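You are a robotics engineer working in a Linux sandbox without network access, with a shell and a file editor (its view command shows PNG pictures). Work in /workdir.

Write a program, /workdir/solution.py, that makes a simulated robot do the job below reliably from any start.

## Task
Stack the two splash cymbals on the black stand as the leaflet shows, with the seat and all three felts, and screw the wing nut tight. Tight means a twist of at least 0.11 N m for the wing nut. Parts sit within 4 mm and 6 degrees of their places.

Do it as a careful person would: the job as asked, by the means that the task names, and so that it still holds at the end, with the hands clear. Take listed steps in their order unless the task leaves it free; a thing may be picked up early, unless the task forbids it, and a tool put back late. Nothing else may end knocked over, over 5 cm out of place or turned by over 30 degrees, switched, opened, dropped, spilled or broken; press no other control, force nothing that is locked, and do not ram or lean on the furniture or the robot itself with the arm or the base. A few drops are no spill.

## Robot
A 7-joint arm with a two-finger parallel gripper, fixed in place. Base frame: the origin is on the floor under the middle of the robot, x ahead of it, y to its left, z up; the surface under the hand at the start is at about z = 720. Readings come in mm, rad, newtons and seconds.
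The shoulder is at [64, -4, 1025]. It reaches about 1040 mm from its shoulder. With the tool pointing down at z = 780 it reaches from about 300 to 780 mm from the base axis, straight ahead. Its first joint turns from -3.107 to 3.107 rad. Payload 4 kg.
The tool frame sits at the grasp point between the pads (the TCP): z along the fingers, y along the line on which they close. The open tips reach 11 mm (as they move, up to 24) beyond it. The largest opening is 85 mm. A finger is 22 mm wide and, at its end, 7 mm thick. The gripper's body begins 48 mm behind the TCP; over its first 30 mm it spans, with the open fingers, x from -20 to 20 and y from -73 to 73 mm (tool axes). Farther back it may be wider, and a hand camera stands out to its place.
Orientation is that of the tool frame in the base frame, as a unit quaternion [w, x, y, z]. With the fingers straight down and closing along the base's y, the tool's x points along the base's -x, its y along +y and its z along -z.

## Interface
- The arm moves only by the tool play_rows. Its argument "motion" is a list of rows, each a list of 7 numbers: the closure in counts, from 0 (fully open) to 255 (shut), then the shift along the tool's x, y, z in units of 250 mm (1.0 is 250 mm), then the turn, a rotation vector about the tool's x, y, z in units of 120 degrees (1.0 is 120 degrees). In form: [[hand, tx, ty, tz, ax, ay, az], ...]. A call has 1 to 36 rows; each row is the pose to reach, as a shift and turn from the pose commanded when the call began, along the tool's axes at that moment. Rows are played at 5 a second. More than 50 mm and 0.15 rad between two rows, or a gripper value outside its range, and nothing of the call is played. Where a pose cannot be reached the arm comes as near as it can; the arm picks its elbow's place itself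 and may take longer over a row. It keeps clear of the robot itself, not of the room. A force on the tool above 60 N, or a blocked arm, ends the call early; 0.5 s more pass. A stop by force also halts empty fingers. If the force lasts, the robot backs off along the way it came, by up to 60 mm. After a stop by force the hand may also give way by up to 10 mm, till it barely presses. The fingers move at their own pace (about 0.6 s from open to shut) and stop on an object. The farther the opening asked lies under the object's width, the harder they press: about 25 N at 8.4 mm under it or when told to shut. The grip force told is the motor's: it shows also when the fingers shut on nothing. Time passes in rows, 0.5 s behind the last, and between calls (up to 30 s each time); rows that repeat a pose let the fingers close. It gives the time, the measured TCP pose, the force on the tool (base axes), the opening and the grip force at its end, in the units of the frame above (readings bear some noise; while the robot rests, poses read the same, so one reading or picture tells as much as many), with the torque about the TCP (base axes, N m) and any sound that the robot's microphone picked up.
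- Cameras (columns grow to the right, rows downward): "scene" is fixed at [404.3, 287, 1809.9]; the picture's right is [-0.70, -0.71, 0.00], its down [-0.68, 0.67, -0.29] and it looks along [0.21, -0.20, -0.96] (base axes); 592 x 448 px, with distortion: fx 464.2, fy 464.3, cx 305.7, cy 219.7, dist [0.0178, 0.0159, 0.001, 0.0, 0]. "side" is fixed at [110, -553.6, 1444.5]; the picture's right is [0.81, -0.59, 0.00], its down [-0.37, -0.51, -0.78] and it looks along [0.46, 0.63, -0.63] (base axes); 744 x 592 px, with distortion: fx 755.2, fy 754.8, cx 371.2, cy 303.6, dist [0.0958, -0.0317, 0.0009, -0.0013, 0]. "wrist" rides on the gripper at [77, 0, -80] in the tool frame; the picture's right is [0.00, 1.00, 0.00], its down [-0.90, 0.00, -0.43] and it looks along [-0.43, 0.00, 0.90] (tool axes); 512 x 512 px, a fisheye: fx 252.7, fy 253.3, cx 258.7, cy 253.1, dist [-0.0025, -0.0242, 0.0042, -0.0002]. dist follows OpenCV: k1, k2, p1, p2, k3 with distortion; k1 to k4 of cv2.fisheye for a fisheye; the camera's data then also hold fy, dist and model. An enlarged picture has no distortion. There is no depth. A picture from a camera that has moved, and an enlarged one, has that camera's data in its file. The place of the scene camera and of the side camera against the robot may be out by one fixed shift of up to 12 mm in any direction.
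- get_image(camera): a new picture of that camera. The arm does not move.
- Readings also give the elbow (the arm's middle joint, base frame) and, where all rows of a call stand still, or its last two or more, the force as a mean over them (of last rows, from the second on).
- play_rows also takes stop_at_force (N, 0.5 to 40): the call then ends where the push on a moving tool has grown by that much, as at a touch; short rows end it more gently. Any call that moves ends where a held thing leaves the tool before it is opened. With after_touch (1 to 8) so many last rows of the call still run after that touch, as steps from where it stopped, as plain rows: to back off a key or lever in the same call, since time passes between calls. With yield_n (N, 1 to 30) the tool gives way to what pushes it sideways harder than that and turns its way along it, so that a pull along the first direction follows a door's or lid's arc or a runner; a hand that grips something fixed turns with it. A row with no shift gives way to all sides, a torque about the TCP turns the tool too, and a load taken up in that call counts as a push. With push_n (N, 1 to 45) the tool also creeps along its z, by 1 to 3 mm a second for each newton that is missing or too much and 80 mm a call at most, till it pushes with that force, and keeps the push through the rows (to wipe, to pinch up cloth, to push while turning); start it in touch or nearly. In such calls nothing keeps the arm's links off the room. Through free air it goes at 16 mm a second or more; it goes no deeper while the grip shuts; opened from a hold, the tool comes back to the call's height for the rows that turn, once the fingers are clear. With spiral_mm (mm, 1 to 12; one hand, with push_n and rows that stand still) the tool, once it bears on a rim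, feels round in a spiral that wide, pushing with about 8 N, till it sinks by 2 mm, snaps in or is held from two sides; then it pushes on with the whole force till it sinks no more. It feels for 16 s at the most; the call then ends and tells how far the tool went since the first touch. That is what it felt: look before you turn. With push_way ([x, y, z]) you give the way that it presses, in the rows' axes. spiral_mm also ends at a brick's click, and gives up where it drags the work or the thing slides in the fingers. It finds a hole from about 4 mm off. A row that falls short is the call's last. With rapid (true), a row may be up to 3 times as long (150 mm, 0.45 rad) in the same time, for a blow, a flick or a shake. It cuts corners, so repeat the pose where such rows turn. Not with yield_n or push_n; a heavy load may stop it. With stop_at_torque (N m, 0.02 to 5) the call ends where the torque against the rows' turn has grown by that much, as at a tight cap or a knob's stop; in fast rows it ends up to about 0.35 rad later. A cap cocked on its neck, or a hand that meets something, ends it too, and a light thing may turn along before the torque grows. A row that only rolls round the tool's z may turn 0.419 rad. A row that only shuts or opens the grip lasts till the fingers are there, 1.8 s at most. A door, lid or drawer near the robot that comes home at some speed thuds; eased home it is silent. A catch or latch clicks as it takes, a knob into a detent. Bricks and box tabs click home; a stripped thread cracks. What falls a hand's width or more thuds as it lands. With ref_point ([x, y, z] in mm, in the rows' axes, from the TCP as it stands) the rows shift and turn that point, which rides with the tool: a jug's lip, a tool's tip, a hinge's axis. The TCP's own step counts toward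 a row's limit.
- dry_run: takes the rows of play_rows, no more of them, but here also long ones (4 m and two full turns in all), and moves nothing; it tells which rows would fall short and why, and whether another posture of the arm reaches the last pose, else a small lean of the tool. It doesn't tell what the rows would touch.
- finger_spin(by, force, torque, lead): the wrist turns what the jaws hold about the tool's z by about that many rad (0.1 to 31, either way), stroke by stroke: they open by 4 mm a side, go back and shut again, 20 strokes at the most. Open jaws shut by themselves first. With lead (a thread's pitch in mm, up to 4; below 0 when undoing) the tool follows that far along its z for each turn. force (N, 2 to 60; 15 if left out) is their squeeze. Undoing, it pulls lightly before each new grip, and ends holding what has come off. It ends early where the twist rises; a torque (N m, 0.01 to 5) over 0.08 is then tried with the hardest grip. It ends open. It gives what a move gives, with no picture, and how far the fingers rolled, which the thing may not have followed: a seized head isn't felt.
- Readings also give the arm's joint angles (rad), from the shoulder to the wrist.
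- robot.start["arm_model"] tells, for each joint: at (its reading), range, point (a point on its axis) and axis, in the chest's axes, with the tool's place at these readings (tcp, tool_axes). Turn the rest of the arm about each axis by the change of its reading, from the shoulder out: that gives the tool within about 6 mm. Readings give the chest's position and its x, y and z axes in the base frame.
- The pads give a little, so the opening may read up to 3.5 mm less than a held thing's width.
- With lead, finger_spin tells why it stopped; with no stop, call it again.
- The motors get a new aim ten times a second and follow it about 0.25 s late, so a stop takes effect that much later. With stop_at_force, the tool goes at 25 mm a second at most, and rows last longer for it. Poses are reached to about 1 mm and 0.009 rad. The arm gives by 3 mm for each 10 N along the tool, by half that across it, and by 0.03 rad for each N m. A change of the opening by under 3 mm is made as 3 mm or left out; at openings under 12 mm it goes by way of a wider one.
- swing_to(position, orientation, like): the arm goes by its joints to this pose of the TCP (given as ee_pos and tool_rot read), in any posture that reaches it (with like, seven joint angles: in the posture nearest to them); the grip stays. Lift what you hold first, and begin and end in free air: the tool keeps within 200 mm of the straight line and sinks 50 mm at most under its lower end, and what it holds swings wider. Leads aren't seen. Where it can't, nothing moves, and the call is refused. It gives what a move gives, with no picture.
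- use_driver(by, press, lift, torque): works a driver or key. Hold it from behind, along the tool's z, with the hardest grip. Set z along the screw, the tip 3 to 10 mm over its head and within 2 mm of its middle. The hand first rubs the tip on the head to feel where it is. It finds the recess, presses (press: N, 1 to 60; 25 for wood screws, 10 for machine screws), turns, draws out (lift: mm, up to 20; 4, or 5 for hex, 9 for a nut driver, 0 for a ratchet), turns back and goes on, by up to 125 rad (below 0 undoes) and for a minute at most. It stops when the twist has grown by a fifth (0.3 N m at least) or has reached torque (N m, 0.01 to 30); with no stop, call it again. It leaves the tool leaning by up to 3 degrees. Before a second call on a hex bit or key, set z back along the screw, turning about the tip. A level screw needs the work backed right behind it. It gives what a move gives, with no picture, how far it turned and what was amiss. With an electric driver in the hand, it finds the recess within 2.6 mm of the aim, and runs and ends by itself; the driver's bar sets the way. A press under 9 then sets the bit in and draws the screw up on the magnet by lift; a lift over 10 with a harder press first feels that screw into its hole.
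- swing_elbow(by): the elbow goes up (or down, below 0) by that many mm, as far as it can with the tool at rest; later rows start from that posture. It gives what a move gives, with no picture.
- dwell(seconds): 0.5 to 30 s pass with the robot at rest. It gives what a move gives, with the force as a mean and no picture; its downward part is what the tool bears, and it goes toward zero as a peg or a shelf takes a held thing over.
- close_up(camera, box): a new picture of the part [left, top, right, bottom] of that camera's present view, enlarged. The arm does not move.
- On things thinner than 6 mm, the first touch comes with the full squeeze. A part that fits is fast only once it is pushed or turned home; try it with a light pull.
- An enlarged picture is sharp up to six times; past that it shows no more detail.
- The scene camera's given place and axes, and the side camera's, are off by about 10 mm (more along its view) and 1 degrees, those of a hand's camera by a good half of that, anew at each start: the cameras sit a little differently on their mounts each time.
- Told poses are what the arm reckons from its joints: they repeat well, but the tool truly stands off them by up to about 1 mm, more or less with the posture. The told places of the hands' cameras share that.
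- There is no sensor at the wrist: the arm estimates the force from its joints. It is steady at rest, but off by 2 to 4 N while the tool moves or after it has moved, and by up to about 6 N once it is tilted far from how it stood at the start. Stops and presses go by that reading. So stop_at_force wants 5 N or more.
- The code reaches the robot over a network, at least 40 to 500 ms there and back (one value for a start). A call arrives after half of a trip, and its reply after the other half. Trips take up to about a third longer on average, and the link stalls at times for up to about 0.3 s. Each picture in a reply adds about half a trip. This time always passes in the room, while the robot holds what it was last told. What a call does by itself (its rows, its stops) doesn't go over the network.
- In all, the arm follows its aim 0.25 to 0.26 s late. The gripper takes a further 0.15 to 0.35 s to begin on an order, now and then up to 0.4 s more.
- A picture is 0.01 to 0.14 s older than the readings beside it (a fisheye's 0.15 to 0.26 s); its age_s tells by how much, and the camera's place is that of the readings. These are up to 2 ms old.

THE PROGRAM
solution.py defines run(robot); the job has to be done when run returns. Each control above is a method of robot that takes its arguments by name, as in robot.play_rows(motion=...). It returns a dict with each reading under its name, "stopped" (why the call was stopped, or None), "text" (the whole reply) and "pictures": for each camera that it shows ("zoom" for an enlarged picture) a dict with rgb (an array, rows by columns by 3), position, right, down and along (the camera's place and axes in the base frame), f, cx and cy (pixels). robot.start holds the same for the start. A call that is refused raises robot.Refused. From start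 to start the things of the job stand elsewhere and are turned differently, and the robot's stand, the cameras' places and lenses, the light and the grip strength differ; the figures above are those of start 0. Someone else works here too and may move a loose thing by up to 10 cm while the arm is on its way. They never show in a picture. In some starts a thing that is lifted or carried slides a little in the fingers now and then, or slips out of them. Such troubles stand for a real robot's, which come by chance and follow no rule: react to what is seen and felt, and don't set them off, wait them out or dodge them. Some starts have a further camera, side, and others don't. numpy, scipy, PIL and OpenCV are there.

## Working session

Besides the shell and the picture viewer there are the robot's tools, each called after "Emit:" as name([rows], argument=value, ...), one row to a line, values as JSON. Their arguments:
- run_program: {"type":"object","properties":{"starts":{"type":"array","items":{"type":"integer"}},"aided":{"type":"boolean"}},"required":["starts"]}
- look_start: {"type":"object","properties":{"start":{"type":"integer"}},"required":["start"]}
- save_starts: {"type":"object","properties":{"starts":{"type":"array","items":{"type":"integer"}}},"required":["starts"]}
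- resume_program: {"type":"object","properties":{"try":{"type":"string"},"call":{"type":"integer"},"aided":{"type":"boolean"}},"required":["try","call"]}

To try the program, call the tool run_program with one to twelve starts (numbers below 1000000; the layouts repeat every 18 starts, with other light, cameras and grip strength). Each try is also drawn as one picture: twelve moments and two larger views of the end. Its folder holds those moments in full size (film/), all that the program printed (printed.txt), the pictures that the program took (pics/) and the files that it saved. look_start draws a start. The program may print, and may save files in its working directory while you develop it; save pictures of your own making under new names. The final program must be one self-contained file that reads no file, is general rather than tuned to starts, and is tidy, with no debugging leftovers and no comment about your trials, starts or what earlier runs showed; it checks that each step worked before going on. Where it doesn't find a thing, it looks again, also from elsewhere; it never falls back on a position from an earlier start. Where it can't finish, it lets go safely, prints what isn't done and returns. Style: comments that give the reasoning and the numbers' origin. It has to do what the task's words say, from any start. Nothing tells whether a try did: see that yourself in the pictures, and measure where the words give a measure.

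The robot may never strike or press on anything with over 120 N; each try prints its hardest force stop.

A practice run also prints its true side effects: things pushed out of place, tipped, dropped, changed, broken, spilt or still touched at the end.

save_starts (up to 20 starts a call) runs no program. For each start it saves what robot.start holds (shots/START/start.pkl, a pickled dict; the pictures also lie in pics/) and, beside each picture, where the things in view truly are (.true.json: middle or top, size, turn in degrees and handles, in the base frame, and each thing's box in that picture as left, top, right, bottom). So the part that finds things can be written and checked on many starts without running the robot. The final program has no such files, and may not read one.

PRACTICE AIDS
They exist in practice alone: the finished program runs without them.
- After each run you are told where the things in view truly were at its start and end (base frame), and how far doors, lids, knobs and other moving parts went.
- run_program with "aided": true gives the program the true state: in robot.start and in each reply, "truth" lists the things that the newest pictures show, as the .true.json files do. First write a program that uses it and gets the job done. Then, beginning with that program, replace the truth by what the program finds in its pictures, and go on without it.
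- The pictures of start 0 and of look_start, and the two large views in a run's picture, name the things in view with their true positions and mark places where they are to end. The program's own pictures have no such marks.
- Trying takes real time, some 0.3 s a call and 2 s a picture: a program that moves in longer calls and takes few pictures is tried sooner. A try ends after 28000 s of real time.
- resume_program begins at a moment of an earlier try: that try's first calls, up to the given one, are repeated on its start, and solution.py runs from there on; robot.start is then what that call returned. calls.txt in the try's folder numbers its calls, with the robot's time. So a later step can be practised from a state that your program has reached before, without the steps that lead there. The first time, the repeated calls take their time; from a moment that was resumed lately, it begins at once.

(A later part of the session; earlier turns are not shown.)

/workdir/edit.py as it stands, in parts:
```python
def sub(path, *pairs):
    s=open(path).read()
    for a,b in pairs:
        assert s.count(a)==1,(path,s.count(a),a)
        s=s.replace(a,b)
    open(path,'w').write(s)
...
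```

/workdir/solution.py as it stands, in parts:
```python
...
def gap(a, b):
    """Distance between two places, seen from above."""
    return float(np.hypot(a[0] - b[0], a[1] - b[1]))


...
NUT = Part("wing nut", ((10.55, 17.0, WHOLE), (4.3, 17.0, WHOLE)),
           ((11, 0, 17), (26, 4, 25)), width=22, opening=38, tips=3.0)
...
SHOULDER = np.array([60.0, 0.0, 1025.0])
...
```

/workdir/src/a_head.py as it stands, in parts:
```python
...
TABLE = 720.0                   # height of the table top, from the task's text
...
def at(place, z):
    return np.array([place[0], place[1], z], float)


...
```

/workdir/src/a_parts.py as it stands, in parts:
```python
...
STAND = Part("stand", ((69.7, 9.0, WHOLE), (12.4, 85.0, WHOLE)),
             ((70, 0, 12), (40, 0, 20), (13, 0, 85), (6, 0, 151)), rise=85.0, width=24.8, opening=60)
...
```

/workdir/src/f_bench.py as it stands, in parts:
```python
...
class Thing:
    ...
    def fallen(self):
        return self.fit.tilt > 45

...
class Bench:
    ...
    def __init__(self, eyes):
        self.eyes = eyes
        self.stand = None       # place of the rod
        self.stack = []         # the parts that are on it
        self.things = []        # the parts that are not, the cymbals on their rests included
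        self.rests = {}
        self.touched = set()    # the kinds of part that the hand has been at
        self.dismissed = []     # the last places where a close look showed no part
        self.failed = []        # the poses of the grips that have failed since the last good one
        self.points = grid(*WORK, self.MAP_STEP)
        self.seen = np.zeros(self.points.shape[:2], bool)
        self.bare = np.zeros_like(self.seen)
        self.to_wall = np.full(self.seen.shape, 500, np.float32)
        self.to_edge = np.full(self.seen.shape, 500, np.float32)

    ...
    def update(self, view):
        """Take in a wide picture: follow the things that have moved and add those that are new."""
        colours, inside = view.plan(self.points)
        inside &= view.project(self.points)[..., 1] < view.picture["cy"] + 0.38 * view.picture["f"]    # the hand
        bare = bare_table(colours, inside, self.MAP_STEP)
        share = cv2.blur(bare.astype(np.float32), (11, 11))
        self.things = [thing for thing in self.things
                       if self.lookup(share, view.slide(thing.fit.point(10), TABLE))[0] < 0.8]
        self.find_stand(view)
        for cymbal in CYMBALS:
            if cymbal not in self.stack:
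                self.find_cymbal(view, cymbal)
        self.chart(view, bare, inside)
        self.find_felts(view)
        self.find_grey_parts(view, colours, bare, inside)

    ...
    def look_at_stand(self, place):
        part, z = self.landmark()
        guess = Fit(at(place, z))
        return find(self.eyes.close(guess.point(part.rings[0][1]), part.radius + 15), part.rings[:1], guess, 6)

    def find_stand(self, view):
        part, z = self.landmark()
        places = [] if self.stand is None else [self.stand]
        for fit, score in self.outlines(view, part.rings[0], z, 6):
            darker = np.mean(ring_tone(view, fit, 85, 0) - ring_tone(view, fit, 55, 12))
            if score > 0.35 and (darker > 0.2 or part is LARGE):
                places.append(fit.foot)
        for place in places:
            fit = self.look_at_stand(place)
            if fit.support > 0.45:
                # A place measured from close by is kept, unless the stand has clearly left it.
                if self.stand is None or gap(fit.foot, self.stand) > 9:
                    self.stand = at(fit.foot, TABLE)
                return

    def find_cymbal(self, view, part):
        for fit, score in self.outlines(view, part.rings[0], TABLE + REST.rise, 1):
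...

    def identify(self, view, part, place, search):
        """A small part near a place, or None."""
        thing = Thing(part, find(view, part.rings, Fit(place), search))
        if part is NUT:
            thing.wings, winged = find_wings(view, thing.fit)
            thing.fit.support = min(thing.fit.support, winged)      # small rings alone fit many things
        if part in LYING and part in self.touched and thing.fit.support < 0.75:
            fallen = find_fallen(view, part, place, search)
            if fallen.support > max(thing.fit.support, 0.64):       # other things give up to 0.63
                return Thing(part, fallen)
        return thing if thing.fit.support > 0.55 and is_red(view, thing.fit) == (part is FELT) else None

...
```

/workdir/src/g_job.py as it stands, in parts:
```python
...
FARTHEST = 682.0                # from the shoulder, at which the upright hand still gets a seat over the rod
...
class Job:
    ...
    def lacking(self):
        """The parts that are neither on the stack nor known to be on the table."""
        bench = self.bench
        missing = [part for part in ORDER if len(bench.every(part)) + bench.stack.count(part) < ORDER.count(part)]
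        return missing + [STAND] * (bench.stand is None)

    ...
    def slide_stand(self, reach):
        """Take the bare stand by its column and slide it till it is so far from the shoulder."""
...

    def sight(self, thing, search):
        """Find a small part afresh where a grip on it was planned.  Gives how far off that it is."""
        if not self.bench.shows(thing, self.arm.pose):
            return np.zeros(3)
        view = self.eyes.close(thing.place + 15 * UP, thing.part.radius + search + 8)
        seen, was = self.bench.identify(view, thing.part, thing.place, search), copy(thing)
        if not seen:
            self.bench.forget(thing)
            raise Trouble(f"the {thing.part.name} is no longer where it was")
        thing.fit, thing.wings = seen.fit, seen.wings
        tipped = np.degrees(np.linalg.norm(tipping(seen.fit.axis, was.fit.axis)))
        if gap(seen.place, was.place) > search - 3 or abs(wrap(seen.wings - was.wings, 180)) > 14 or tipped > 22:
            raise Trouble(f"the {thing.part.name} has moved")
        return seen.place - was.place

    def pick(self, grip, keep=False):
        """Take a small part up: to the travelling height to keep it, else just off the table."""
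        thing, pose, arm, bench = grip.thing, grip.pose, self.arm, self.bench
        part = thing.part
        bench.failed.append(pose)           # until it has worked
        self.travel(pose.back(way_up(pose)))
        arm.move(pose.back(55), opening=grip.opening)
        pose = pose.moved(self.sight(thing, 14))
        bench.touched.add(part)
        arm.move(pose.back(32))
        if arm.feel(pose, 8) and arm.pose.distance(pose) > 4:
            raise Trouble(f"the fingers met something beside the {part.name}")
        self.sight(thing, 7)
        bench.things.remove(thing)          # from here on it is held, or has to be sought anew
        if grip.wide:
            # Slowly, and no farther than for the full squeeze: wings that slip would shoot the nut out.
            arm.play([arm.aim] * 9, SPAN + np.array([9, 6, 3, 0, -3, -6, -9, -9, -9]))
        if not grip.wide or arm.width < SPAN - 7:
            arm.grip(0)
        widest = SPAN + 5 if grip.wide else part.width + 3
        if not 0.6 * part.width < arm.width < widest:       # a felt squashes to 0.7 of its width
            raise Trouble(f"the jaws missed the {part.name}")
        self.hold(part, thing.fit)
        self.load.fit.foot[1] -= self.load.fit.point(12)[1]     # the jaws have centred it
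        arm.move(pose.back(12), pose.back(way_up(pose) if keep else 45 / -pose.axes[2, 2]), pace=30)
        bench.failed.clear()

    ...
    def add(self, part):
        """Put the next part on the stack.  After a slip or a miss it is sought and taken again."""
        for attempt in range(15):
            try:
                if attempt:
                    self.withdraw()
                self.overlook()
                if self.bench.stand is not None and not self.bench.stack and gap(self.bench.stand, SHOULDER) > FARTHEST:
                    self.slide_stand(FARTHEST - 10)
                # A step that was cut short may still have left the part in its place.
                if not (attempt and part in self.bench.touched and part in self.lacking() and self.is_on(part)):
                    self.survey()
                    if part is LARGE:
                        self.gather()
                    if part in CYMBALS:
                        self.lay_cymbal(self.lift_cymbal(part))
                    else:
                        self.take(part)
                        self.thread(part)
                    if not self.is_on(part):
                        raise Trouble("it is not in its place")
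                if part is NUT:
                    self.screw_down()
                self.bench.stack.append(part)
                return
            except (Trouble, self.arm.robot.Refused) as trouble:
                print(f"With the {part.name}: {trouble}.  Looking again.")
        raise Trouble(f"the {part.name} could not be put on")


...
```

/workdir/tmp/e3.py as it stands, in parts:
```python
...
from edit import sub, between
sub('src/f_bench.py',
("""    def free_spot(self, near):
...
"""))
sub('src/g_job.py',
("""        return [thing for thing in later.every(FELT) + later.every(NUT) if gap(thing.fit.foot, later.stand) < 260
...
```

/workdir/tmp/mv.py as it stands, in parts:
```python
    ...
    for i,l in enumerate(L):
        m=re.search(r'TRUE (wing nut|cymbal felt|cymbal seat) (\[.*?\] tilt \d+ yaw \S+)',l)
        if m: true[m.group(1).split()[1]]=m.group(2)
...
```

```bash
cd /workdir && python3 - <<'E'
from edit import *
sub('src/f_bench.py',
('part.rings[:1], guess, 6)','part.rings[:1], guess, 12)'),
('''        self.stand = None       # place of the rod
''','''        self.stand = None       # place of the rod
        self.stand_seen = False     # in the last wide picture
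'''),
('''        self.find_stand(view)
''','''        self.stand_seen = self.find_stand(view)
'''),
('''    def find_stand(self, view):
''','''    def find_stand(self, view):
        """Tells whether it is found, where it was or elsewhere."""
'''),
('''                    self.stand = at(fit.foot, TABLE)
                return
''','''                    self.stand = at(fit.foot, TABLE)
                return True
        return False
'''))
sub('src/g_job.py',
('return missing + [STAND] * (bench.stand is None)','return missing + [STAND] * (not bench.stand_seen)'),
('"""The parts that are neither on the stack nor known to be on the table."""','"""The parts that are neither on the stack nor known to be on the table, and the stand if it is not seen."""'))
E
sed -n '/STAND at/,/LAID/p' runs/030_start46/log.txt | grep -E "GRIP seat|PRINT|TRUE cymbal seat|sight<pick.* sup" | sed -E 's/ +/ /g; s/array//; s/ yaw.*//; s/identify<sight<pick//; s/cymbal seat//; s/With the seat://; s/Looking again.//' | cut -c1-110 | head -40; for s in 49 45 46 71 83; do echo == $s; sed -n '/LAID/,$p' runs/030_start$s/log.txt | grep -E "GRIP seat|PRINT|TRUE cymbal seat|FALLEN.*sight" | head -14 | sed -E 's/ +/ /g; s/array.*//; s/ yaw.*//; s/identify<sight<pick//; s/cymbal seat//; s/With the seat://; s/Looking again.//' | cut -c1-80 | tr '\n' '|'; echo; done
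```

```text
 66.7 PRINT STAND at [774.6 2.8 720. ]
 90.5 GRIP seat [719.6 140.7 720. ] (45, 31, ([ 0.1, 0.9, 0. , 1.9, -2.8, 0.4, -0.2]))
 101.7 FIND f015  seat [722.4 139.8 720. ] d [ 2.8 -0.9 0. ] tilt 0.0 sup 0.84
 105.1 FIND f016  seat [721.8 139.6 720. ] d [-0.6 -0.2 0. ] tilt 0.0 sup 0.54
 105.1 FALLEN f017  [737.9 154.9 737.4] dir 107 tilt 96 sup 0.60
 105.1 PRINT  the seat is no longer where it was. 
 153.3 PRINT  no free way for the hand. 
 222.9 GRIP seat [714.3 124.7 740.1] (5, 11, ([0.3, 1.2, 0. , 0.8, 0.1, 1.2, 1.2]))
 233.6 FIND f094  seat [721.7 135.2 720. ] d [ 6.6 -1.2 0. ] tilt 0.0 sup 0.87
 233.6 PRINT  the seat has moved. 
 263.6 GRIP seat [721.7 135.2 720. ] (45, 20, ([ 0.1, 0.9, 0. , 1.9, -2.8, 0.4, -0.2]))
 274.1 FIND f097  seat [722.1 139.7 720. ] d [0.4 4.4 0. ] tilt 0.0 sup 0.89
 277.5 FIND f098  seat [722.1 139.8 720. ] d [0. 0.1 0. ] tilt 0.0 sup 0.53
 277.5 FALLEN f099  [737.4 155. 737.4] dir 107 tilt 94 sup 0.58
 277.5 PRINT  the seat is no longer where it was. 
 388.4 PRINT  no seat is in sight and in reach. 
 401.3 GRIP seat [717.5 137.5 720. ] (45, 22, ([0.4, 0.9, 0. , 1.8, 2.2, 0.5, 0.5]))
 411.3 FIND f203  seat [722.5 138.3 720. ] d [4.9 0.9 0. ] tilt 0.0 sup 0.86
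 414.8 FIND f204  seat [724. 138.3 720. ] d [ 1.6 -0. 0. ] tilt 0.0 sup 0.53
 414.8 FALLEN f205  [724.7 142.6 737.4] dir 80 tilt 97 sup 0.46
 414.8 PRINT  the seat is no longer where it was. 
 487.6 PRINT  no seat is in sight and in reach. 
 499.8 GRIP seat [717.6 137.8 720. ] (45, 22, ([0.4, 0.9, 0. , 1.8, 2.2, 0.5, 0.5]))
 509.6 FIND f291  seat [722.9 138.5 720. ] d [5.2 0.7 0. ] tilt 0.0 sup 0.86
 513.0 FIND f292  seat [722.8 138.4 720. ] d [-0.1 -0.1 0. ] tilt 0.0 sup 0.77
 514.9 TRUE  [718.0, 139.0, 743.0] tilt 0
 516.4 TRUE  [674.0, 147.0, 788.0] tilt 0
 518.2 TRUE  [673.0, 148.0, 915.0] tilt 0
 533.4 TRUE  [541.0, -262.0, 929.0] tilt 98
 535.3 TRUE  [542.0, -262.0, 744.0] tilt 98
 537.2 TRUE  [550.0, -254.0, 733.0] tilt 109
 539.0 TRUE  [551.0, -254.0, 733.0] tilt 109
 539.0 PRINT  LAID on purpose. 
== 49
 110.7 PRINT  LAID on purpose. | 141.7 GRIP seat [618.7 -15.3 741.3] (15, 25, | 149.3 FALLEN f032  [617.1 -4.7 737.4] dir 108 tilt 111 sup 0.90| 153.2 FALLEN f034  [617.8 -6. 737.4] dir 108 tilt 110 sup 0.83| 155.7 TRUE  [613.0, 8.0, 733.0] tilt 109| 157.1 TRUE  [609.0, 19.0, 778.0] tilt 109| 160.1 TRUE  [585.0, -26.0, 770.0] tilt 35| 161.3 TRUE  [585.0, -26.0, 755.0] tilt 35| 162.9 TRUE  [586.0, -37.0, 743.0] tilt 0| 173.6 GRIP seat [587.2 -39.6 720. ] (0, 55, | 184.0 TRUE  [586.0, -39.0, 743.0] tilt 0| 186.2 TRUE  [586.0, -39.0, 915.0] tilt 0| 189.3 TRUE  [722.0, 97.0, 944.0] tilt 0| 189.3 TRUE  [722.0, 97.0, 945.0] tilt 0|
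== 45
 88.3 PRINT  LAID on purpose. | 96.0 GRIP seat [ 742.9 -230.3 741.2] (15, 39, | 106.4 FALLEN f020  [ 734.1 -239.4 737.4] dir -124 tilt 110 sup 0.88| 110.6 FALLEN f022  [ 733.8 -240. 737.4] dir -124 tilt 111 sup 0.80| 113.4 TRUE  [728.0, -247.0, 734.0] tilt 109| 114.8 TRUE  [722.0, -257.0, 779.0] tilt 109| 118.0 TRUE  [572.0, -372.0, 764.0] tilt 38| 119.3 TRUE  [573.0, -372.0, 750.0] tilt 38| 121.0 TRUE  [584.0, -358.0, 743.0] tilt 0| 131.1 GRIP seat [ 586.7 -360.6 720. ] (0, 43, | 145.5 TRUE  [583.0, -360.0, 743.0] tilt 0| 147.7 TRUE  [583.0, -361.0, 914.0] tilt 0| 150.4 TRUE  [713.0, 29.0, 943.0] tilt 0| 152.4 TRUE  [722.0, 27.0, 902.0] tilt 0|
== 46
 539.0 PRINT  LAID on purpose. | 548.3 GRIP seat [ 545.1 -277. 741.4] (15, 41, | 557.1 FALLEN f297  [ 548.8 -266.3 737.4] dir 66 tilt 111 sup 0.86| 561.3 FALLEN f299  [ 549.1 -267.3 737.4] dir 66 tilt 111 sup 0.85| 563.9 TRUE  [553.0, -256.0, 733.0] tilt 110| 565.4 TRUE  [558.0, -244.0, 779.0] tilt 110| 568.7 TRUE  [573.0, -236.0, 767.0] tilt 35| 570.0 TRUE  [573.0, -237.0, 752.0] tilt 35| 571.6 TRUE  [570.0, -246.0, 743.0] tilt 0| 582.3 GRIP seat [ 573.4 -248.1 720. ] (0, 55, | 594.4 TRUE  [569.0, -247.0, 743.0] tilt 0| 596.7 TRUE  [570.0, -247.0, 916.0] tilt 0| 599.4 TRUE  [723.0, 20.0, 944.0] tilt 0| 601.3 TRUE  [729.0, 19.0, 900.0] tilt 1|
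== 71
 141.2 PRINT  LAID on purpose. | 147.0 GRIP seat [ 439.2 -256.3 741.2] (15, 50, | 154.6 FALLEN f029  [ 431.4 -261.8 737.4] dir -119 tilt 110 sup 0.85| 158.4 FALLEN f031  [ 430.5 -262.1 737.4] dir -119 tilt 110 sup 0.80| 161.1 TRUE  [427.0, -271.0, 733.0] tilt 109| 162.4 TRUE  [421.0, -283.0, 779.0] tilt 109| 168.3 TRUE  [427.0, -279.0, 766.0] tilt 34| 169.5 TRUE  [427.0, -279.0, 751.0] tilt 34| 171.1 TRUE  [413.0, -288.0, 743.0] tilt 0| 180.0 GRIP seat [ 415.4 -293.1 720. ] (0, 46, | 190.6 TRUE  [412.0, -289.0, 743.0] tilt 0| 192.8 TRUE  [412.0, -290.0, 915.0] tilt 0| 195.5 TRUE  [622.0, 46.0, 944.0] tilt 0| 195.5 TRUE  [622.0, 47.0, 944.0] tilt 0|
== 83
 96.3 PRINT  LAID on purpose. | 106.0 GRIP seat [484.2 131.3 739.9] (15, 17, | 115.7 FALLEN f031  [489.8 122.5 737.4] dir -60 tilt 111 sup 0.85| 120.1 FALLEN f033  [489. 122.3 737.4] dir -60 tilt 112 sup 0.79| 122.7 TRUE  [495.0, 113.0, 733.0] tilt 110| 124.1 TRUE  [507.0, 163.0, 746.0] tilt 3| 124.1 PRINT  stopped in row 4: the held thing left the tool; the commanded pose| 125.3 TRUE  [509.0, 167.0, 743.0] tilt 0| 132.6 GRIP seat [506.6 167.9 720. ] (45, 7, | 145.2 FALLEN f042  [501.9 177.2 737.4] dir 152 tilt 94 sup 0.48| 147.8 TRUE  [508.0, 168.0, 743.0] tilt 0| 149.2 TRUE  [485.0, 129.0, 789.0] tilt 1| 150.8 TRUE  [485.0, 129.0, 916.0] tilt 0| 158.1 TRUE  [452.0, 204.0, 927.0] tilt 98|
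```

```bash
cd /workdir && python3 - <<'E'
from edit import *
sub('src/f_bench.py',
('''    def identify(self, view, part, place, search):
        """A small part near a place, or None."""''','''    def identify(self, view, part, place, search, least=0.55):
        """A small part near a place that has at least some support, or None."""'''),
('''            if fallen.support > max(thing.fit.support, 0.64):       # other things give up to 0.63
''','''            at_rest = part is NUT or abs(fallen.tilt - 110) < 7         # the seat can lie in one way only
            if at_rest and fallen.support > max(thing.fit.support, 0.64):       # other things give up to 0.63
'''),
('return thing if thing.fit.support > 0.55 and','return thing if thing.fit.support > least and'))
sub('src/g_job.py',
('def sight(self, thing, search):','def sight(self, thing, search, least):'),
('identify(view, thing.part, thing.place, search), copy(thing)','identify(view, thing.part, thing.place, search, least), copy(thing)'),
('self.sight(thing, 14))','self.sight(thing, 14, 0.55))'),
('        self.sight(thing, 7)\n','        self.sight(thing, 7, 0.4)           # the fingers now hide a part of it\n'),
('''                if self.bench.stand is not None and not self.bench.stack and gap(self.bench.stand, SHOULDER) > FARTHEST:
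                    self.slide_stand(FARTHEST - 10)
''','''                if self.bench.stand_seen and not self.bench.stack and gap(self.bench.stand, SHOULDER) > FARTHEST:
                    self.slide_stand(FARTHEST - 10)
'''))
E
./mk.sh final; awk 'length>120' solution.py; python3 -m pyflakes solution.py 2>/dev/null; sed -n '/    def add(self/,$p' solution.py; grep -n -i -E "trial|start [0-9]|debug|earlier run|TODO" solution.py
```

```text
1733 solution.py
    def add(self, part):
        """Put the next part on the stack.  After a slip or a miss it is sought and taken again."""
        for attempt in range(15):
            try:
                if attempt:
                    self.withdraw()
                self.overlook()
                if self.bench.stand_seen and not self.bench.stack and gap(self.bench.stand, SHOULDER) > FARTHEST:
                    self.slide_stand(FARTHEST - 10)
                # A step that was cut short may still have left the part in its place.
                if not (attempt and part in self.bench.touched and part in self.lacking() and self.is_on(part)):
                    self.survey()
                    if part is LARGE:
                        self.gather()
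                    if part in CYMBALS:
                        self.lay_cymbal(self.lift_cymbal(part))
                    else:
                        self.take(part)
                        self.thread(part)
                    if not self.is_on(part):
                        raise Trouble("it is not in its place")
                if part is NUT:
                    self.screw_down()
                self.bench.stack.append(part)
                return
            except (Trouble, self.arm.robot.Refused) as trouble:
                print(f"With the {part.name}: {trouble}.  Looking again.")
        raise Trouble(f"the {part.name} could not be put on")


def run(robot):
    job = Job(robot)
    try:
        job.prepare()
        for part in ORDER:
            job.add(part)
        print("The stack is complete and the wing nut is tight.")
    except (Trouble, robot.Refused) as trouble:
        left = ", ".join(part.name for part in ORDER[len(job.bench.stack):])
        print(f"Stopped: {trouble}.  Not in place: {left}.  The wing nut is not tight.")
    with suppress(Trouble, robot.Refused):
        job.withdraw()
        job.travel(OVERLOOK)
```

Emit:
run_program(starts=[102,103,104,105,106,107,108,109,110,111,112,113])

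```text
start 102: the program ran to its end; ended at 947 s after 438 calls; force stops 0; side effects: none; picture: runs/031_start102/film.png
truly, at the start (base frame, mm): cymbal stand middle [542.0, 72.0, 795.0], turned 179.0 degrees; cymbal seat middle [451.0, -49.0, 743.0], turned -31.0 degrees; cymbal felt middle [638.0, 226.0, 726.0], turned -47.0 degrees; large splash cymbal middle [562.0, 368.0, 780.0], turned -59.0 degrees; cymbal felt middle [720.0, 20.0, 726.0], turned 45.0 degrees; small splash cymbal middle [700.0, -276.0, 781.0], turned -70.0 degrees; cymbal felt middle [482.0, 187.0, 726.0], turned 15.0 degrees; wing nut middle [544.0, -240.0, 732.0], turned 16.0 degrees; cymbal rest middle [562.0, 368.0, 760.0], turned -59.0 degrees
truly, at the end (base frame, mm): cymbal stand middle [542.0, 73.0, 795.0], turned 179.0 degrees; cymbal seat middle [542.0, 72.0, 828.0], turned -3.0 degrees; cymbal felt middle [543.0, 73.0, 847.0], turned -122.0 degrees; large splash cymbal middle [542.0, 73.0, 815.0], turned -76.0 degrees; cymbal felt middle [542.0, 72.0, 819.0], turned 54.0 degrees; small splash cymbal middle [542.0, 72.0, 831.0], turned -56.0 degrees; cymbal felt middle [543.0, 72.0, 833.0], turned -89.0 degrees; wing nut middle [542.0, 73.0, 866.0], turned -142.0 degrees
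With the seat: the seat is no longer where it was.  Looking again.
With the wing nut: the held thing left the tool; the commanded pose is now the measured one.  Looking again.
With the wing nut: stopped in row 8: the held thing left the tool; the commanded pose is now the measured one.  Looking again.
With the wing nut: the held thing left the tool; the commanded pose is now the measured one.  Looking again.
With the wing nut: stopped in row 5: the held thing left the tool; the commanded pose is now the measured one.  Looking again.
The stack is complete and the wing nut is tight.

start 103: the program ran to its end; ended at 816 s after 422 calls; force stops 0; side effects: none; picture: runs/031_start103/film.png
truly, at the start (base frame, mm): cymbal stand middle [729.0, 95.0, 795.0], turned -87.0 degrees; cymbal seat middle [720.0, 280.0, 743.0], turned 117.0 degrees; cymbal felt middle [659.0, -264.0, 726.0], turned 65.0 degrees; large splash cymbal middle [588.0, 357.0, 780.0], turned -71.0 degrees; cymbal felt middle [473.0, -99.0, 726.0], turned 109.0 degrees; small splash cymbal middle [538.0, -250.0, 781.0], turned -109.0 degrees; cymbal felt middle [511.0, 43.0, 726.0], turned 149.0 degrees; wing nut middle [610.0, 88.0, 732.0], turned -63.0 degrees; cymbal rest middle [538.0, -250.0, 760.0], turned -109.0 degrees
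truly, at the end (base frame, mm): cymbal stand middle [718.0, 97.0, 795.0], turned -89.0 degrees; cymbal seat middle [718.0, 97.0, 828.0], turned 117.0 degrees; cymbal felt middle [718.0, 97.0, 847.0], turned 84.0 degrees; large splash cymbal middle [718.0, 97.0, 815.0], turned -70.0 degrees; cymbal felt middle [718.0, 97.0, 819.0], turned 150.0 degrees; small splash cymbal middle [718.0, 97.0, 831.0], turned -100.0 degrees; cymbal felt middle [718.0, 96.0, 833.0], turned 145.0 degrees; wing nut middle [718.0, 97.0, 866.0], turned -134.0 degrees; cymbal rest middle [539.0, -250.0, 760.0], turned -109.0 degrees
With the felt: the felt is no longer where it was.  Looking again.
With the wing nut: the wing nut has moved.  Looking again.
With the wing nut: the wing nut has moved.  Looking again.
With the wing nut: stopped in row 4: the held thing left the tool; the commanded pose is now the measured one.  Looking again.
With the wing nut: stopped in row 6: the held thing left the tool; the commanded pose is now the measured one.  Looking again.
The stack is complete and the wing nut is tight.

start 104: the program ran to its end; ended at 608 s after 311 calls; force stops 0; side effects: none; picture: runs/031_start104/film.png
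truly, at the start (base frame, mm): cymbal stand middle [679.0, 18.0, 795.0], turned -29.0 degrees; cymbal seat middle [466.0, 206.0, 743.0], turned 69.0 degrees; cymbal felt middle [523.0, 76.0, 726.0], turned 167.0 degrees; large splash cymbal middle [580.0, 412.0, 780.0], turned -115.0 degrees; cymbal felt middle [488.0, -46.0, 726.0], turned 100.0 degrees; small splash cymbal middle [684.0, -201.0, 781.0], turned -75.0 degrees; cymbal felt middle [556.0, 173.0, 726.0], turned 65.0 degrees; wing nut middle [569.0, -208.0, 732.0], turned -141.0 degrees; cymbal rest middle [684.0, -201.0, 760.0], turned -75.0 degrees
truly, at the end (base frame, mm): cymbal stand middle [678.0, 18.0, 795.0], turned -29.0 degrees; cymbal seat middle [677.0, 18.0, 828.0], turned 38.0 degrees; cymbal felt middle [678.0, 17.0, 833.0], turned 161.0 degrees; large splash cymbal middle [677.0, 18.0, 815.0], turned -131.0 degrees; cymbal felt middle [677.0, 18.0, 819.0], turned 97.0 degrees; small splash cymbal middle [678.0, 17.0, 831.0], turned -76.0 degrees; cymbal felt middle [678.0, 18.0, 847.0], turned 47.0 degrees; wing nut middle [678.0, 18.0, 866.0], turned 0.0 degrees
The stack is complete and the wing nut is tight.

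start 105: the program ran to its end; ended at 660 s after 377 calls; force stops 0; side effects: none; picture: runs/031_start105/film.png
truly, at the start (base frame, mm): cymbal stand middle [595.0, -60.0, 795.0], turned -94.0 degrees; cymbal seat middle [568.0, 115.0, 743.0], turned 26.0 degrees; cymbal felt middle [752.0, -174.0, 726.0], turned 16.0 degrees; large splash cymbal middle [743.0, 255.0, 780.0], turned -83.0 degrees; cymbal felt middle [565.0, -181.0, 726.0], turned -164.0 degrees; small splash cymbal middle [627.0, -342.0, 781.0], turned -83.0 degrees; cymbal felt middle [728.0, -249.0, 726.0], turned -75.0 degrees; wing nut middle [777.0, -56.0, 732.0], turned 178.0 degrees; cymbal rest middle [743.0, 255.0, 760.0], turned -83.0 degrees
truly, at the end (base frame, mm): cymbal stand middle [594.0, -60.0, 795.0], turned -94.0 degrees; cymbal seat middle [594.0, -60.0, 828.0], turned 9.0 degrees; cymbal felt middle [594.0, -60.0, 848.0], turned -20.0 degrees; large splash cymbal middle [594.0, -59.0, 815.0], turned -94.0 degrees; cymbal felt middle [593.0, -60.0, 819.0], turned -165.0 degrees; small splash cymbal middle [594.0, -60.0, 831.0], turned -78.0 degrees; cymbal felt middle [595.0, -60.0, 833.0], turned -86.0 degrees; wing nut middle [594.0, -60.0, 867.0], turned 83.0 degrees
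With the felt: stopped in row 17: the held thing left the tool; the commanded pose is now the measured one.  Looking again.
The stack is complete and the wing nut is tight.

start 106: the program ran to its end; ended at 637 s after 334 calls; force stops 0; side effects: none; picture: runs/031_start106/film.png
truly, at the start (base frame, mm): cymbal stand middle [615.0, 38.0, 795.0], turned -93.0 degrees; cymbal seat middle [530.0, 155.0, 743.0], turned -111.0 degrees; cymbal felt middle [475.0, -87.0, 726.0], turned -70.0 degrees; large splash cymbal middle [670.0, 367.0, 780.0], turned -90.0 degrees; cymbal felt middle [745.0, -68.0, 726.0], turned 85.0 degrees; small splash cymbal middle [740.0, -276.0, 781.0], turned -74.0 degrees; cymbal felt middle [712.0, 201.0, 726.0], turned -125.0 degrees; wing nut middle [833.0, -123.0, 732.0], turned 128.0 degrees
truly, at the end (base frame, mm): cymbal stand middle [616.0, 38.0, 795.0], turned -93.0 degrees; cymbal seat middle [616.0, 38.0, 828.0], turned -131.0 degrees; cymbal felt middle [615.0, 38.0, 833.0], turned -61.0 degrees; large splash cymbal middle [615.0, 38.0, 815.0], turned -96.0 degrees; cymbal felt middle [615.0, 38.0, 819.0], turned 93.0 degrees; small splash cymbal middle [616.0, 37.0, 831.0], turned -70.0 degrees; cymbal felt middle [617.0, 38.0, 847.0], turned -169.0 degrees; wing nut middle [616.0, 38.0, 866.0], turned 6.0 degrees
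With the wing nut: stopped in row 5: the held thing left the tool; the commanded pose is now the measured one.  Looking again.
With the wing nut: the held thing left the tool; the commanded pose is now the measured one.  Looking again.
The stack is complete and the wing nut is tight.

start 107: the program ran to its end; ended at 849 s after 456 calls; force stops 0; side effects: none; picture: runs/031_start107/film.png
truly, at the start (base frame, mm): cymbal stand middle [555.0, 65.0, 795.0], turned -102.0 degrees; cymbal seat middle [407.0, 298.0, 743.0], turned 34.0 degrees; cymbal felt middle [728.0, 108.0, 726.0], turned 174.0 degrees; large splash cymbal middle [530.0, 331.0, 780.0], turned -95.0 degrees; cymbal felt middle [430.0, 5.0, 726.0], turned -108.0 degrees; small splash cymbal middle [587.0, -249.0, 781.0], turned -91.0 degrees; cymbal felt middle [430.0, 172.0, 726.0], turned -30.0 degrees; wing nut middle [586.0, -164.0, 732.0], turned 14.0 degrees; cymbal rest middle [530.0, 331.0, 760.0], turned -95.0 degrees; leaflet middle [784.0, 403.0, 853.0], turned -80.0 degrees
truly, at the end (base frame, mm): cymbal stand middle [555.0, 65.0, 795.0], turned -102.0 degrees; cymbal seat middle [555.0, 65.0, 828.0], turned -139.0 degrees; cymbal felt middle [556.0, 65.0, 819.0], turned -140.0 degrees; large splash cymbal middle [555.0, 64.0, 815.0], turned -110.0 degrees; cymbal felt middle [556.0, 65.0, 847.0], turned 58.0 degrees; small splash cymbal middle [555.0, 64.0, 831.0], turned -72.0 degrees; cymbal felt middle [554.0, 64.0, 833.0], turned 2.0 degrees; wing nut middle [555.0, 65.0, 866.0], turned 148.0 degrees; cymbal rest middle [587.0, -248.0, 760.0], turned -91.0 degrees
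With the wing nut: stopped in row 5: the held thing left the tool; the commanded pose is now the measured one.  Looking again.
With the wing nut: the held thing left the tool; the commanded pose is now the measured one.  Looking again.
The stack is complete and the wing nut is tight.

start 108: the program ran to its end; ended at 744 s after 389 calls; force stops 0; side effects: none; picture: runs/031_start108/film.png
truly, at the start (base frame, mm): cymbal stand middle [690.0, 80.0, 795.0], turned -91.0 degrees; cymbal seat middle [670.0, 208.0, 743.0], turned -92.0 degrees; cymbal felt middle [495.0, -203.0, 726.0], turned 57.0 degrees; large splash cymbal middle [677.0, 344.0, 780.0], turned -65.0 degrees; cymbal felt middle [743.0, -56.0, 726.0], turned 140.0 degrees; small splash cymbal middle [714.0, -256.0, 781.0], turned -92.0 degrees; cymbal felt middle [561.0, -40.0, 726.0], turned -74.0 degrees; wing nut middle [633.0, -94.0, 732.0], turned -151.0 degrees; cymbal rest middle [677.0, 344.0, 760.0], turned -65.0 degrees
truly, at the end (base frame, mm): cymbal stand middle [690.0, 80.0, 795.0], turned -91.0 degrees; cymbal seat middle [690.0, 80.0, 828.0], turned -148.0 degrees; cymbal felt middle [688.0, 80.0, 819.0], turned 106.0 degrees; large splash cymbal middle [689.0, 80.0, 815.0], turned -66.0 degrees; cymbal felt middle [689.0, 81.0, 847.0], turned 134.0 degrees; small splash cymbal middle [689.0, 80.0, 831.0], turned -92.0 degrees; cymbal felt middle [690.0, 80.0, 833.0], turned -65.0 degrees; wing nut middle [690.0, 80.0, 866.0], turned 24.0 degrees
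With the felt: the felt is no longer where it was.  Looking again.
The stack is complete and the wing nut is tight.

start 109: the program ran to its end; ended at 719 s after 436 calls; force stops 0; side effects: none; picture: runs/031_start109/film.png
truly, at the start (base frame, mm): cymbal stand middle [686.0, -6.0, 795.0], turned -91.0 degrees; cymbal seat middle [842.0, -46.0, 743.0], turned -98.0 degrees; cymbal felt middle [629.0, 109.0, 726.0], turned -11.0 degrees; large splash cymbal middle [608.0, 271.0, 780.0], turned -79.0 degrees; cymbal felt middle [475.0, 0.0, 726.0], turned -177.0 degrees; small splash cymbal middle [765.0, -236.0, 781.0], turned -70.0 degrees; cymbal felt middle [484.0, 90.0, 726.0], turned 114.0 degrees; wing nut middle [618.0, -318.0, 732.0], turned -57.0 degrees
truly, at the end (base frame, mm): cymbal stand middle [687.0, -6.0, 795.0], turned -91.0 degrees; cymbal seat middle [687.0, -7.0, 828.0], turned 46.0 degrees; cymbal felt middle [688.0, -6.0, 847.0], turned -26.0 degrees; large splash cymbal middle [686.0, -6.0, 815.0], turned -85.0 degrees; cymbal felt middle [686.0, -7.0, 819.0], turned -175.0 degrees; small splash cymbal middle [685.0, -6.0, 831.0], turned -42.0 degrees; cymbal felt middle [686.0, -7.0, 833.0], turned 111.0 degrees; wing nut middle [687.0, -6.0, 866.0], turned 164.0 degrees
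With the seat: the seat is no longer where it was.  Looking again.
The stack is complete and the wing nut is tight.

start 110: the program ran to its end; ended at 637 s after 321 calls; force stops 0; side effects: none; picture: runs/031_start110/film.png
truly, at the start (base frame, mm): cymbal stand middle [599.0, -30.0, 795.0], turned 130.0 degrees; cymbal seat middle [450.0, 62.0, 743.0], turned 169.0 degrees; cymbal felt middle [468.0, -171.0, 726.0], turned 17.0 degrees; large splash cymbal middle [586.0, 341.0, 780.0], turned -67.0 degrees; cymbal felt middle [595.0, -181.0, 726.0], turned 98.0 degrees; small splash cymbal middle [628.0, -275.0, 781.0], turned -90.0 degrees; cymbal felt middle [629.0, 200.0, 726.0], turned -172.0 degrees; wing nut middle [444.0, -98.0, 732.0], turned -23.0 degrees; cymbal rest middle [628.0, -275.0, 760.0], turned -90.0 degrees
truly, at the end (base frame, mm): cymbal stand middle [599.0, -30.0, 795.0], turned 130.0 degrees; cymbal seat middle [600.0, -29.0, 828.0], turned 158.0 degrees; cymbal felt middle [600.0, -30.0, 833.0], turned 43.0 degrees; large splash cymbal middle [600.0, -29.0, 815.0], turned -87.0 degrees; cymbal felt middle [599.0, -30.0, 819.0], turned 136.0 degrees; small splash cymbal middle [599.0, -31.0, 831.0], turned -87.0 degrees; cymbal felt middle [599.0, -29.0, 847.0], turned 167.0 degrees; wing nut middle [599.0, -30.0, 866.0], turned 114.0 degrees
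The stack is complete and the wing nut is tight.

start 111: the program ran to its end; ended at 604 s after 311 calls; force stops 0; side effects: none; picture: runs/031_start111/film.png
truly, at the start (base frame, mm): cymbal stand middle [651.0, -36.0, 795.0], turned 41.0 degrees; cymbal seat middle [441.0, 173.0, 743.0], turned 175.0 degrees; cymbal felt middle [601.0, 115.0, 726.0], turned -105.0 degrees; large splash cymbal middle [544.0, 279.0, 780.0], turned -93.0 degrees; cymbal felt middle [486.0, -22.0, 726.0], turned -144.0 degrees; small splash cymbal middle [496.0, -301.0, 781.0], turned -72.0 degrees; cymbal felt middle [627.0, -220.0, 726.0], turned -175.0 degrees; wing nut middle [388.0, -60.0, 732.0], turned 84.0 degrees; cymbal rest middle [496.0, -301.0, 760.0], turned -72.0 degrees
truly, at the end (base frame, mm): cymbal stand middle [651.0, -36.0, 795.0], turned 41.0 degrees; cymbal seat middle [652.0, -36.0, 828.0], turned 156.0 degrees; cymbal felt middle [652.0, -36.0, 833.0], turned -4.0 degrees; large splash cymbal middle [651.0, -36.0, 814.0], turned -108.0 degrees; cymbal felt middle [651.0, -36.0, 819.0], turned -150.0 degrees; small splash cymbal middle [651.0, -36.0, 830.0], turned -62.0 degrees; cymbal felt middle [652.0, -36.0, 847.0], turned -136.0 degrees; wing nut middle [651.0, -36.0, 866.0], turned -37.0 degrees; cymbal rest middle [544.0, 279.0, 760.0], turned -93.0 degrees
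With the wing nut: the wing nut is no longer where it was.  Looking again.
The stack is complete and the wing nut is tight.

start 112: the program ran to its end; ended at 505 s after 357 calls; force stops 0; side effects: none; picture: runs/031_start112/film.png
truly, at the start (base frame, mm): cymbal stand middle [681.0, -7.0, 795.0], turned -95.0 degrees; cymbal seat middle [761.0, 128.0, 743.0], turned 107.0 degrees; cymbal felt middle [848.0, -40.0, 726.0], turned 19.0 degrees; large splash cymbal middle [717.0, 258.0, 780.0], turned -116.0 degrees; cymbal felt middle [545.0, 9.0, 726.0], turned -102.0 degrees; small splash cymbal middle [587.0, -208.0, 781.0], turned -96.0 degrees; cymbal felt middle [573.0, 208.0, 726.0], turned -6.0 degrees; wing nut middle [689.0, 141.0, 732.0], turned 153.0 degrees
truly, at the end (base frame, mm): cymbal stand middle [681.0, -7.0, 795.0], turned -95.0 degrees; cymbal seat middle [621.0, 68.0, 733.0], turned -147.0 degrees; cymbal felt middle [848.0, -40.0, 726.0], turned 19.0 degrees; large splash cymbal middle [717.0, 258.0, 780.0], turned -116.0 degrees; cymbal felt middle [545.0, 9.0, 726.0], turned -102.0 degrees; small splash cymbal middle [587.0, -208.0, 781.0], turned -96.0 degrees; cymbal felt middle [573.0, 208.0, 726.0], turned -6.0 degrees; wing nut middle [689.0, 141.0, 732.0], turned 153.0 degrees; cymbal rest middle [587.0, -208.0, 760.0], turned -96.0 degrees
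With the seat: stopped in row 6: the held thing left the tool; the commanded pose is now the measured one.  Looking again.
With the seat: no seat is in sight and in reach.  Looking again.
With the seat: no seat is in sight and in reach.  Looking again.
With the seat: no seat is in sight and in reach.  Looking again.
With the seat: no seat is in sight and in reach.  Looking again.
With the seat: no seat is in sight and in reach.  Looking again.
With the seat: no seat is in sight and in reach.  Looking again.
With the seat: no seat is in sight and in reach.  Looking again.
With the seat: no seat is in sight and in reach.  Looking again.
With the seat: no seat is in sight and in reach.  Looking again.
With the seat: no seat is in sight and in reach.  Looking again.
With the seat: no seat is in sight and in reach.  Looking again.
With the seat: no seat is in sight and in reach.  Looking again.
With the seat: no seat is in sight and in reach.  Looking again.
With the seat: no seat is in sight and in reach.  Looking again.
Stopped: the seat could not be put on.  Not in place: seat, felt, large cymbal, felt, small cymbal, felt, wing nut.  The wing nut is not tight.

start 113: the program ran to its end; ended at 774 s after 420 calls; force stops 0; side effects: none; picture: runs/031_start113/film.png
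truly, at the start (base frame, mm): cymbal stand middle [713.0, -32.0, 795.0], turned 106.0 degrees; cymbal seat middle [858.0, -122.0, 743.0], turned -100.0 degrees; cymbal felt middle [715.0, -161.0, 726.0], turned 95.0 degrees; large splash cymbal middle [732.0, 275.0, 780.0], turned -100.0 degrees; cymbal felt middle [534.0, -222.0, 726.0], turned 152.0 degrees; small splash cymbal middle [793.0, -330.0, 781.0], turned -101.0 degrees; cymbal felt middle [561.0, 18.0, 726.0], turned 112.0 degrees; wing nut middle [647.0, -217.0, 732.0], turned 53.0 degrees
truly, at the end (base frame, mm): cymbal stand middle [745.0, -21.0, 795.0], turned 105.0 degrees; cymbal seat middle [745.0, -20.0, 828.0], turned 39.0 degrees; cymbal felt middle [746.0, -21.0, 847.0], turned -164.0 degrees; large splash cymbal middle [745.0, -20.0, 815.0], turned -101.0 degrees; cymbal felt middle [746.0, -20.0, 819.0], turned -171.0 degrees; small splash cymbal middle [746.0, -21.0, 831.0], turned -102.0 degrees; cymbal felt middle [745.0, -20.0, 833.0], turned 114.0 degrees; wing nut middle [745.0, -21.0, 866.0], turned -122.0 degrees
With the seat: no room for the hand at the stand.  Looking again.
The stack is complete and the wing nut is tight.
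```

View /workdir/runs/031_start112/film.png

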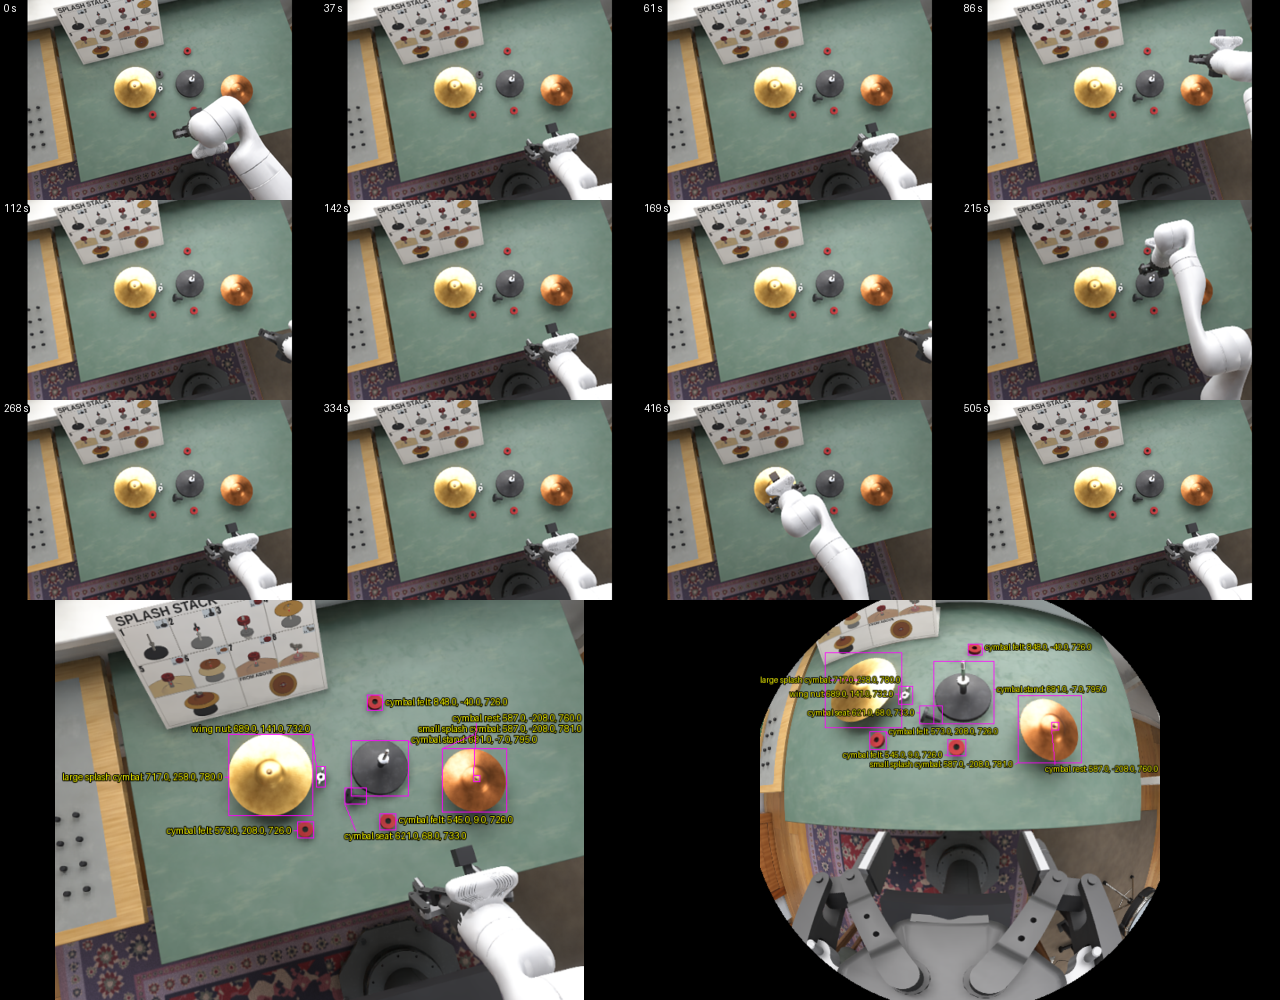

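View /workdir/runs/031_start113/film.png

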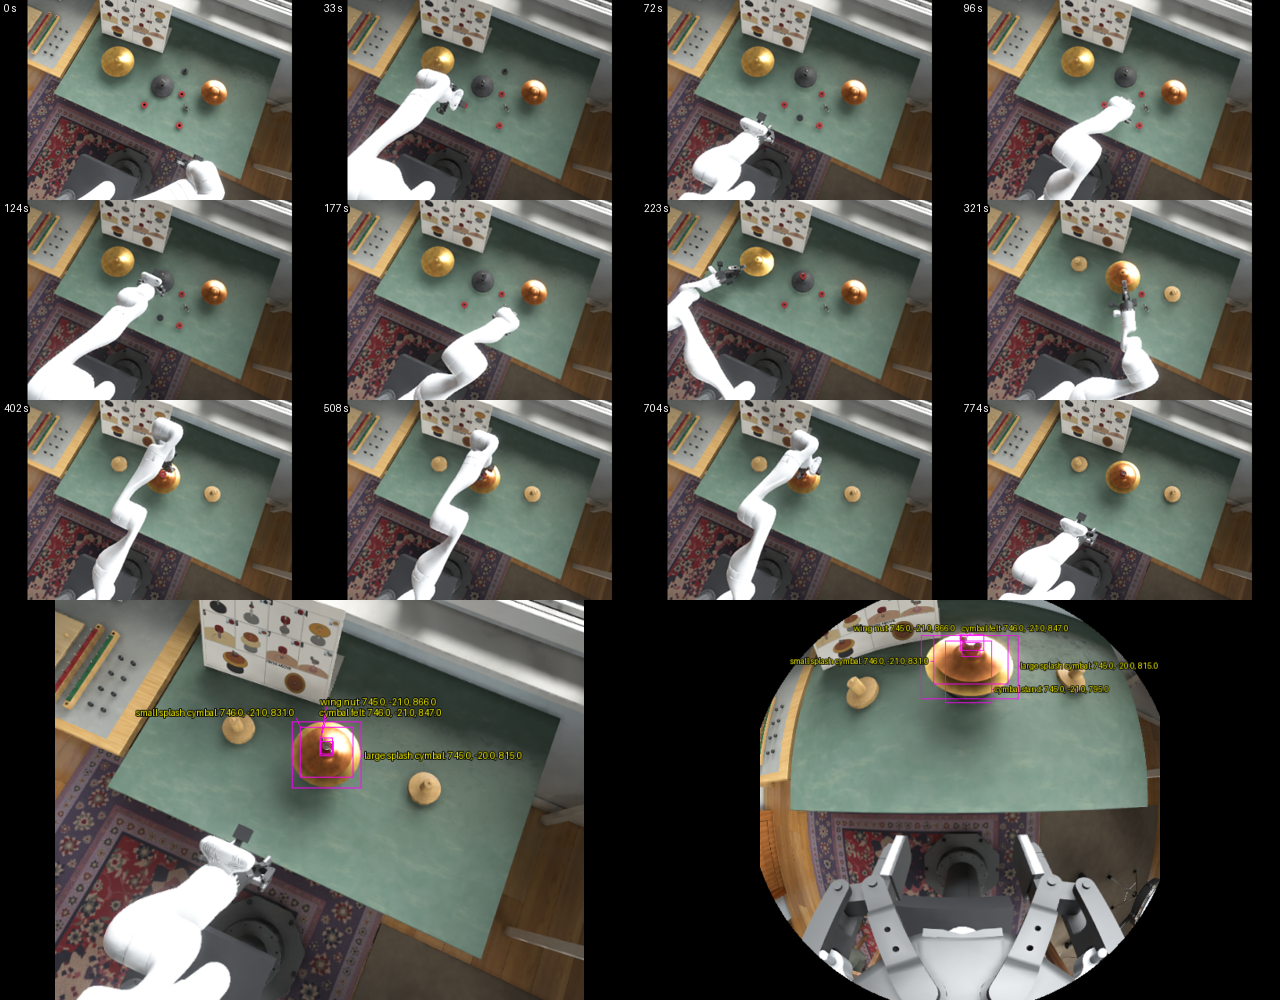

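```bash
cd /workdir; ls runs/031_start112 runs/031_start112/pics | head -70 | tr '\n' ' '; echo; grep -v "close_up\|get_image" runs/031_start113/calls.txt | cut -c1-170 | head -44
```

```text
runs/031_start112: calls.txt film film.png pics printed.txt solution.py  runs/031_start112/pics: 000_scene.json 000_scene.png 000_side.json 000_side.png 000_wrist.json 000_wrist.png 003_wrist.json 003_wrist.png 004_zoom.json 004_zoom.png 005_zoom.json 005_zoom.png 006_zoom.json 006_zoom.png 009_wrist.json 009_wrist.png 012_wrist.json 012_wrist.png 013_zoom.json 013_zoom.png 014_zoom.json 014_zoom.png 015_zoom.json 015_zoom.png 018_wrist.json 018_wrist.png 019_zoom.json 019_zoom.png 023_zoom.json 023_zoom.png 027_zoom.json 027_zoom.png 037_wrist.json 037_wrist.png 038_zoom.json 038_zoom.png 039_zoom.json 039_zoom.png 040_wrist.json 040_wrist.png 042_zoom.json 042_zoom.png 043_zoom.json 043_zoom.png 044_zoom.json 044_zoom.png 045_zoom.json 045_zoom.png 046_zoom.json 046_zoom.png 048_zoom.json 048_zoom.png 051_zoom.json 051_zoom.png 053_wrist.json 053_wrist.png 054_zoom.json 054_zoom.png 055_zoom.json 055_zoom.png 056_zoom.json 
1 7.5 s swing_to
6 15.9 s swing_to
8 26.9 s swing_to
19 39.3 s swing_to
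23 46.2 s swing_to
24 48.0 s play_rows
26 49.4 s play_rows
27 51.8 s play_rows
29 53.9 s play_rows
30 55.5 s play_rows
31 60.4 s play_rows
32 61.7 s play_rows
33 63.5 s play_rows
34 65.4 s play_rows
35 72.4 s swing_to
36 74.3 s play_rows
41 79.5 s swing_to
42 81.5 s play_rows
44 83.0 s play_rows
45 85.2 s play_rows
47 87.4 s play_rows
48 89.8 s play_rows
49 91.2 s play_rows
50 93.3 s play_rows
51 94.6 s play_rows
52 96.3 s play_rows
53 98.2 s play_rows
54 101.0 s swing_to
55 103.1 s play_rows
59 108.5 s swing_to
60 109.8 s play_rows
61 114.4 s play_rows
62 116.3 s play_rows
63 119.2 s play_rows
64 121.8 s play_rows
65 123.5 s play_rows
66 126.2 s swing_to
67 127.9 s play_rows
72 132.9 s swing_to
76 136.4 s swing_to
77 138.5 s play_rows
79 140.0 s play_rows
80 142.1 s play_rows
82 144.4 s play_rows
```

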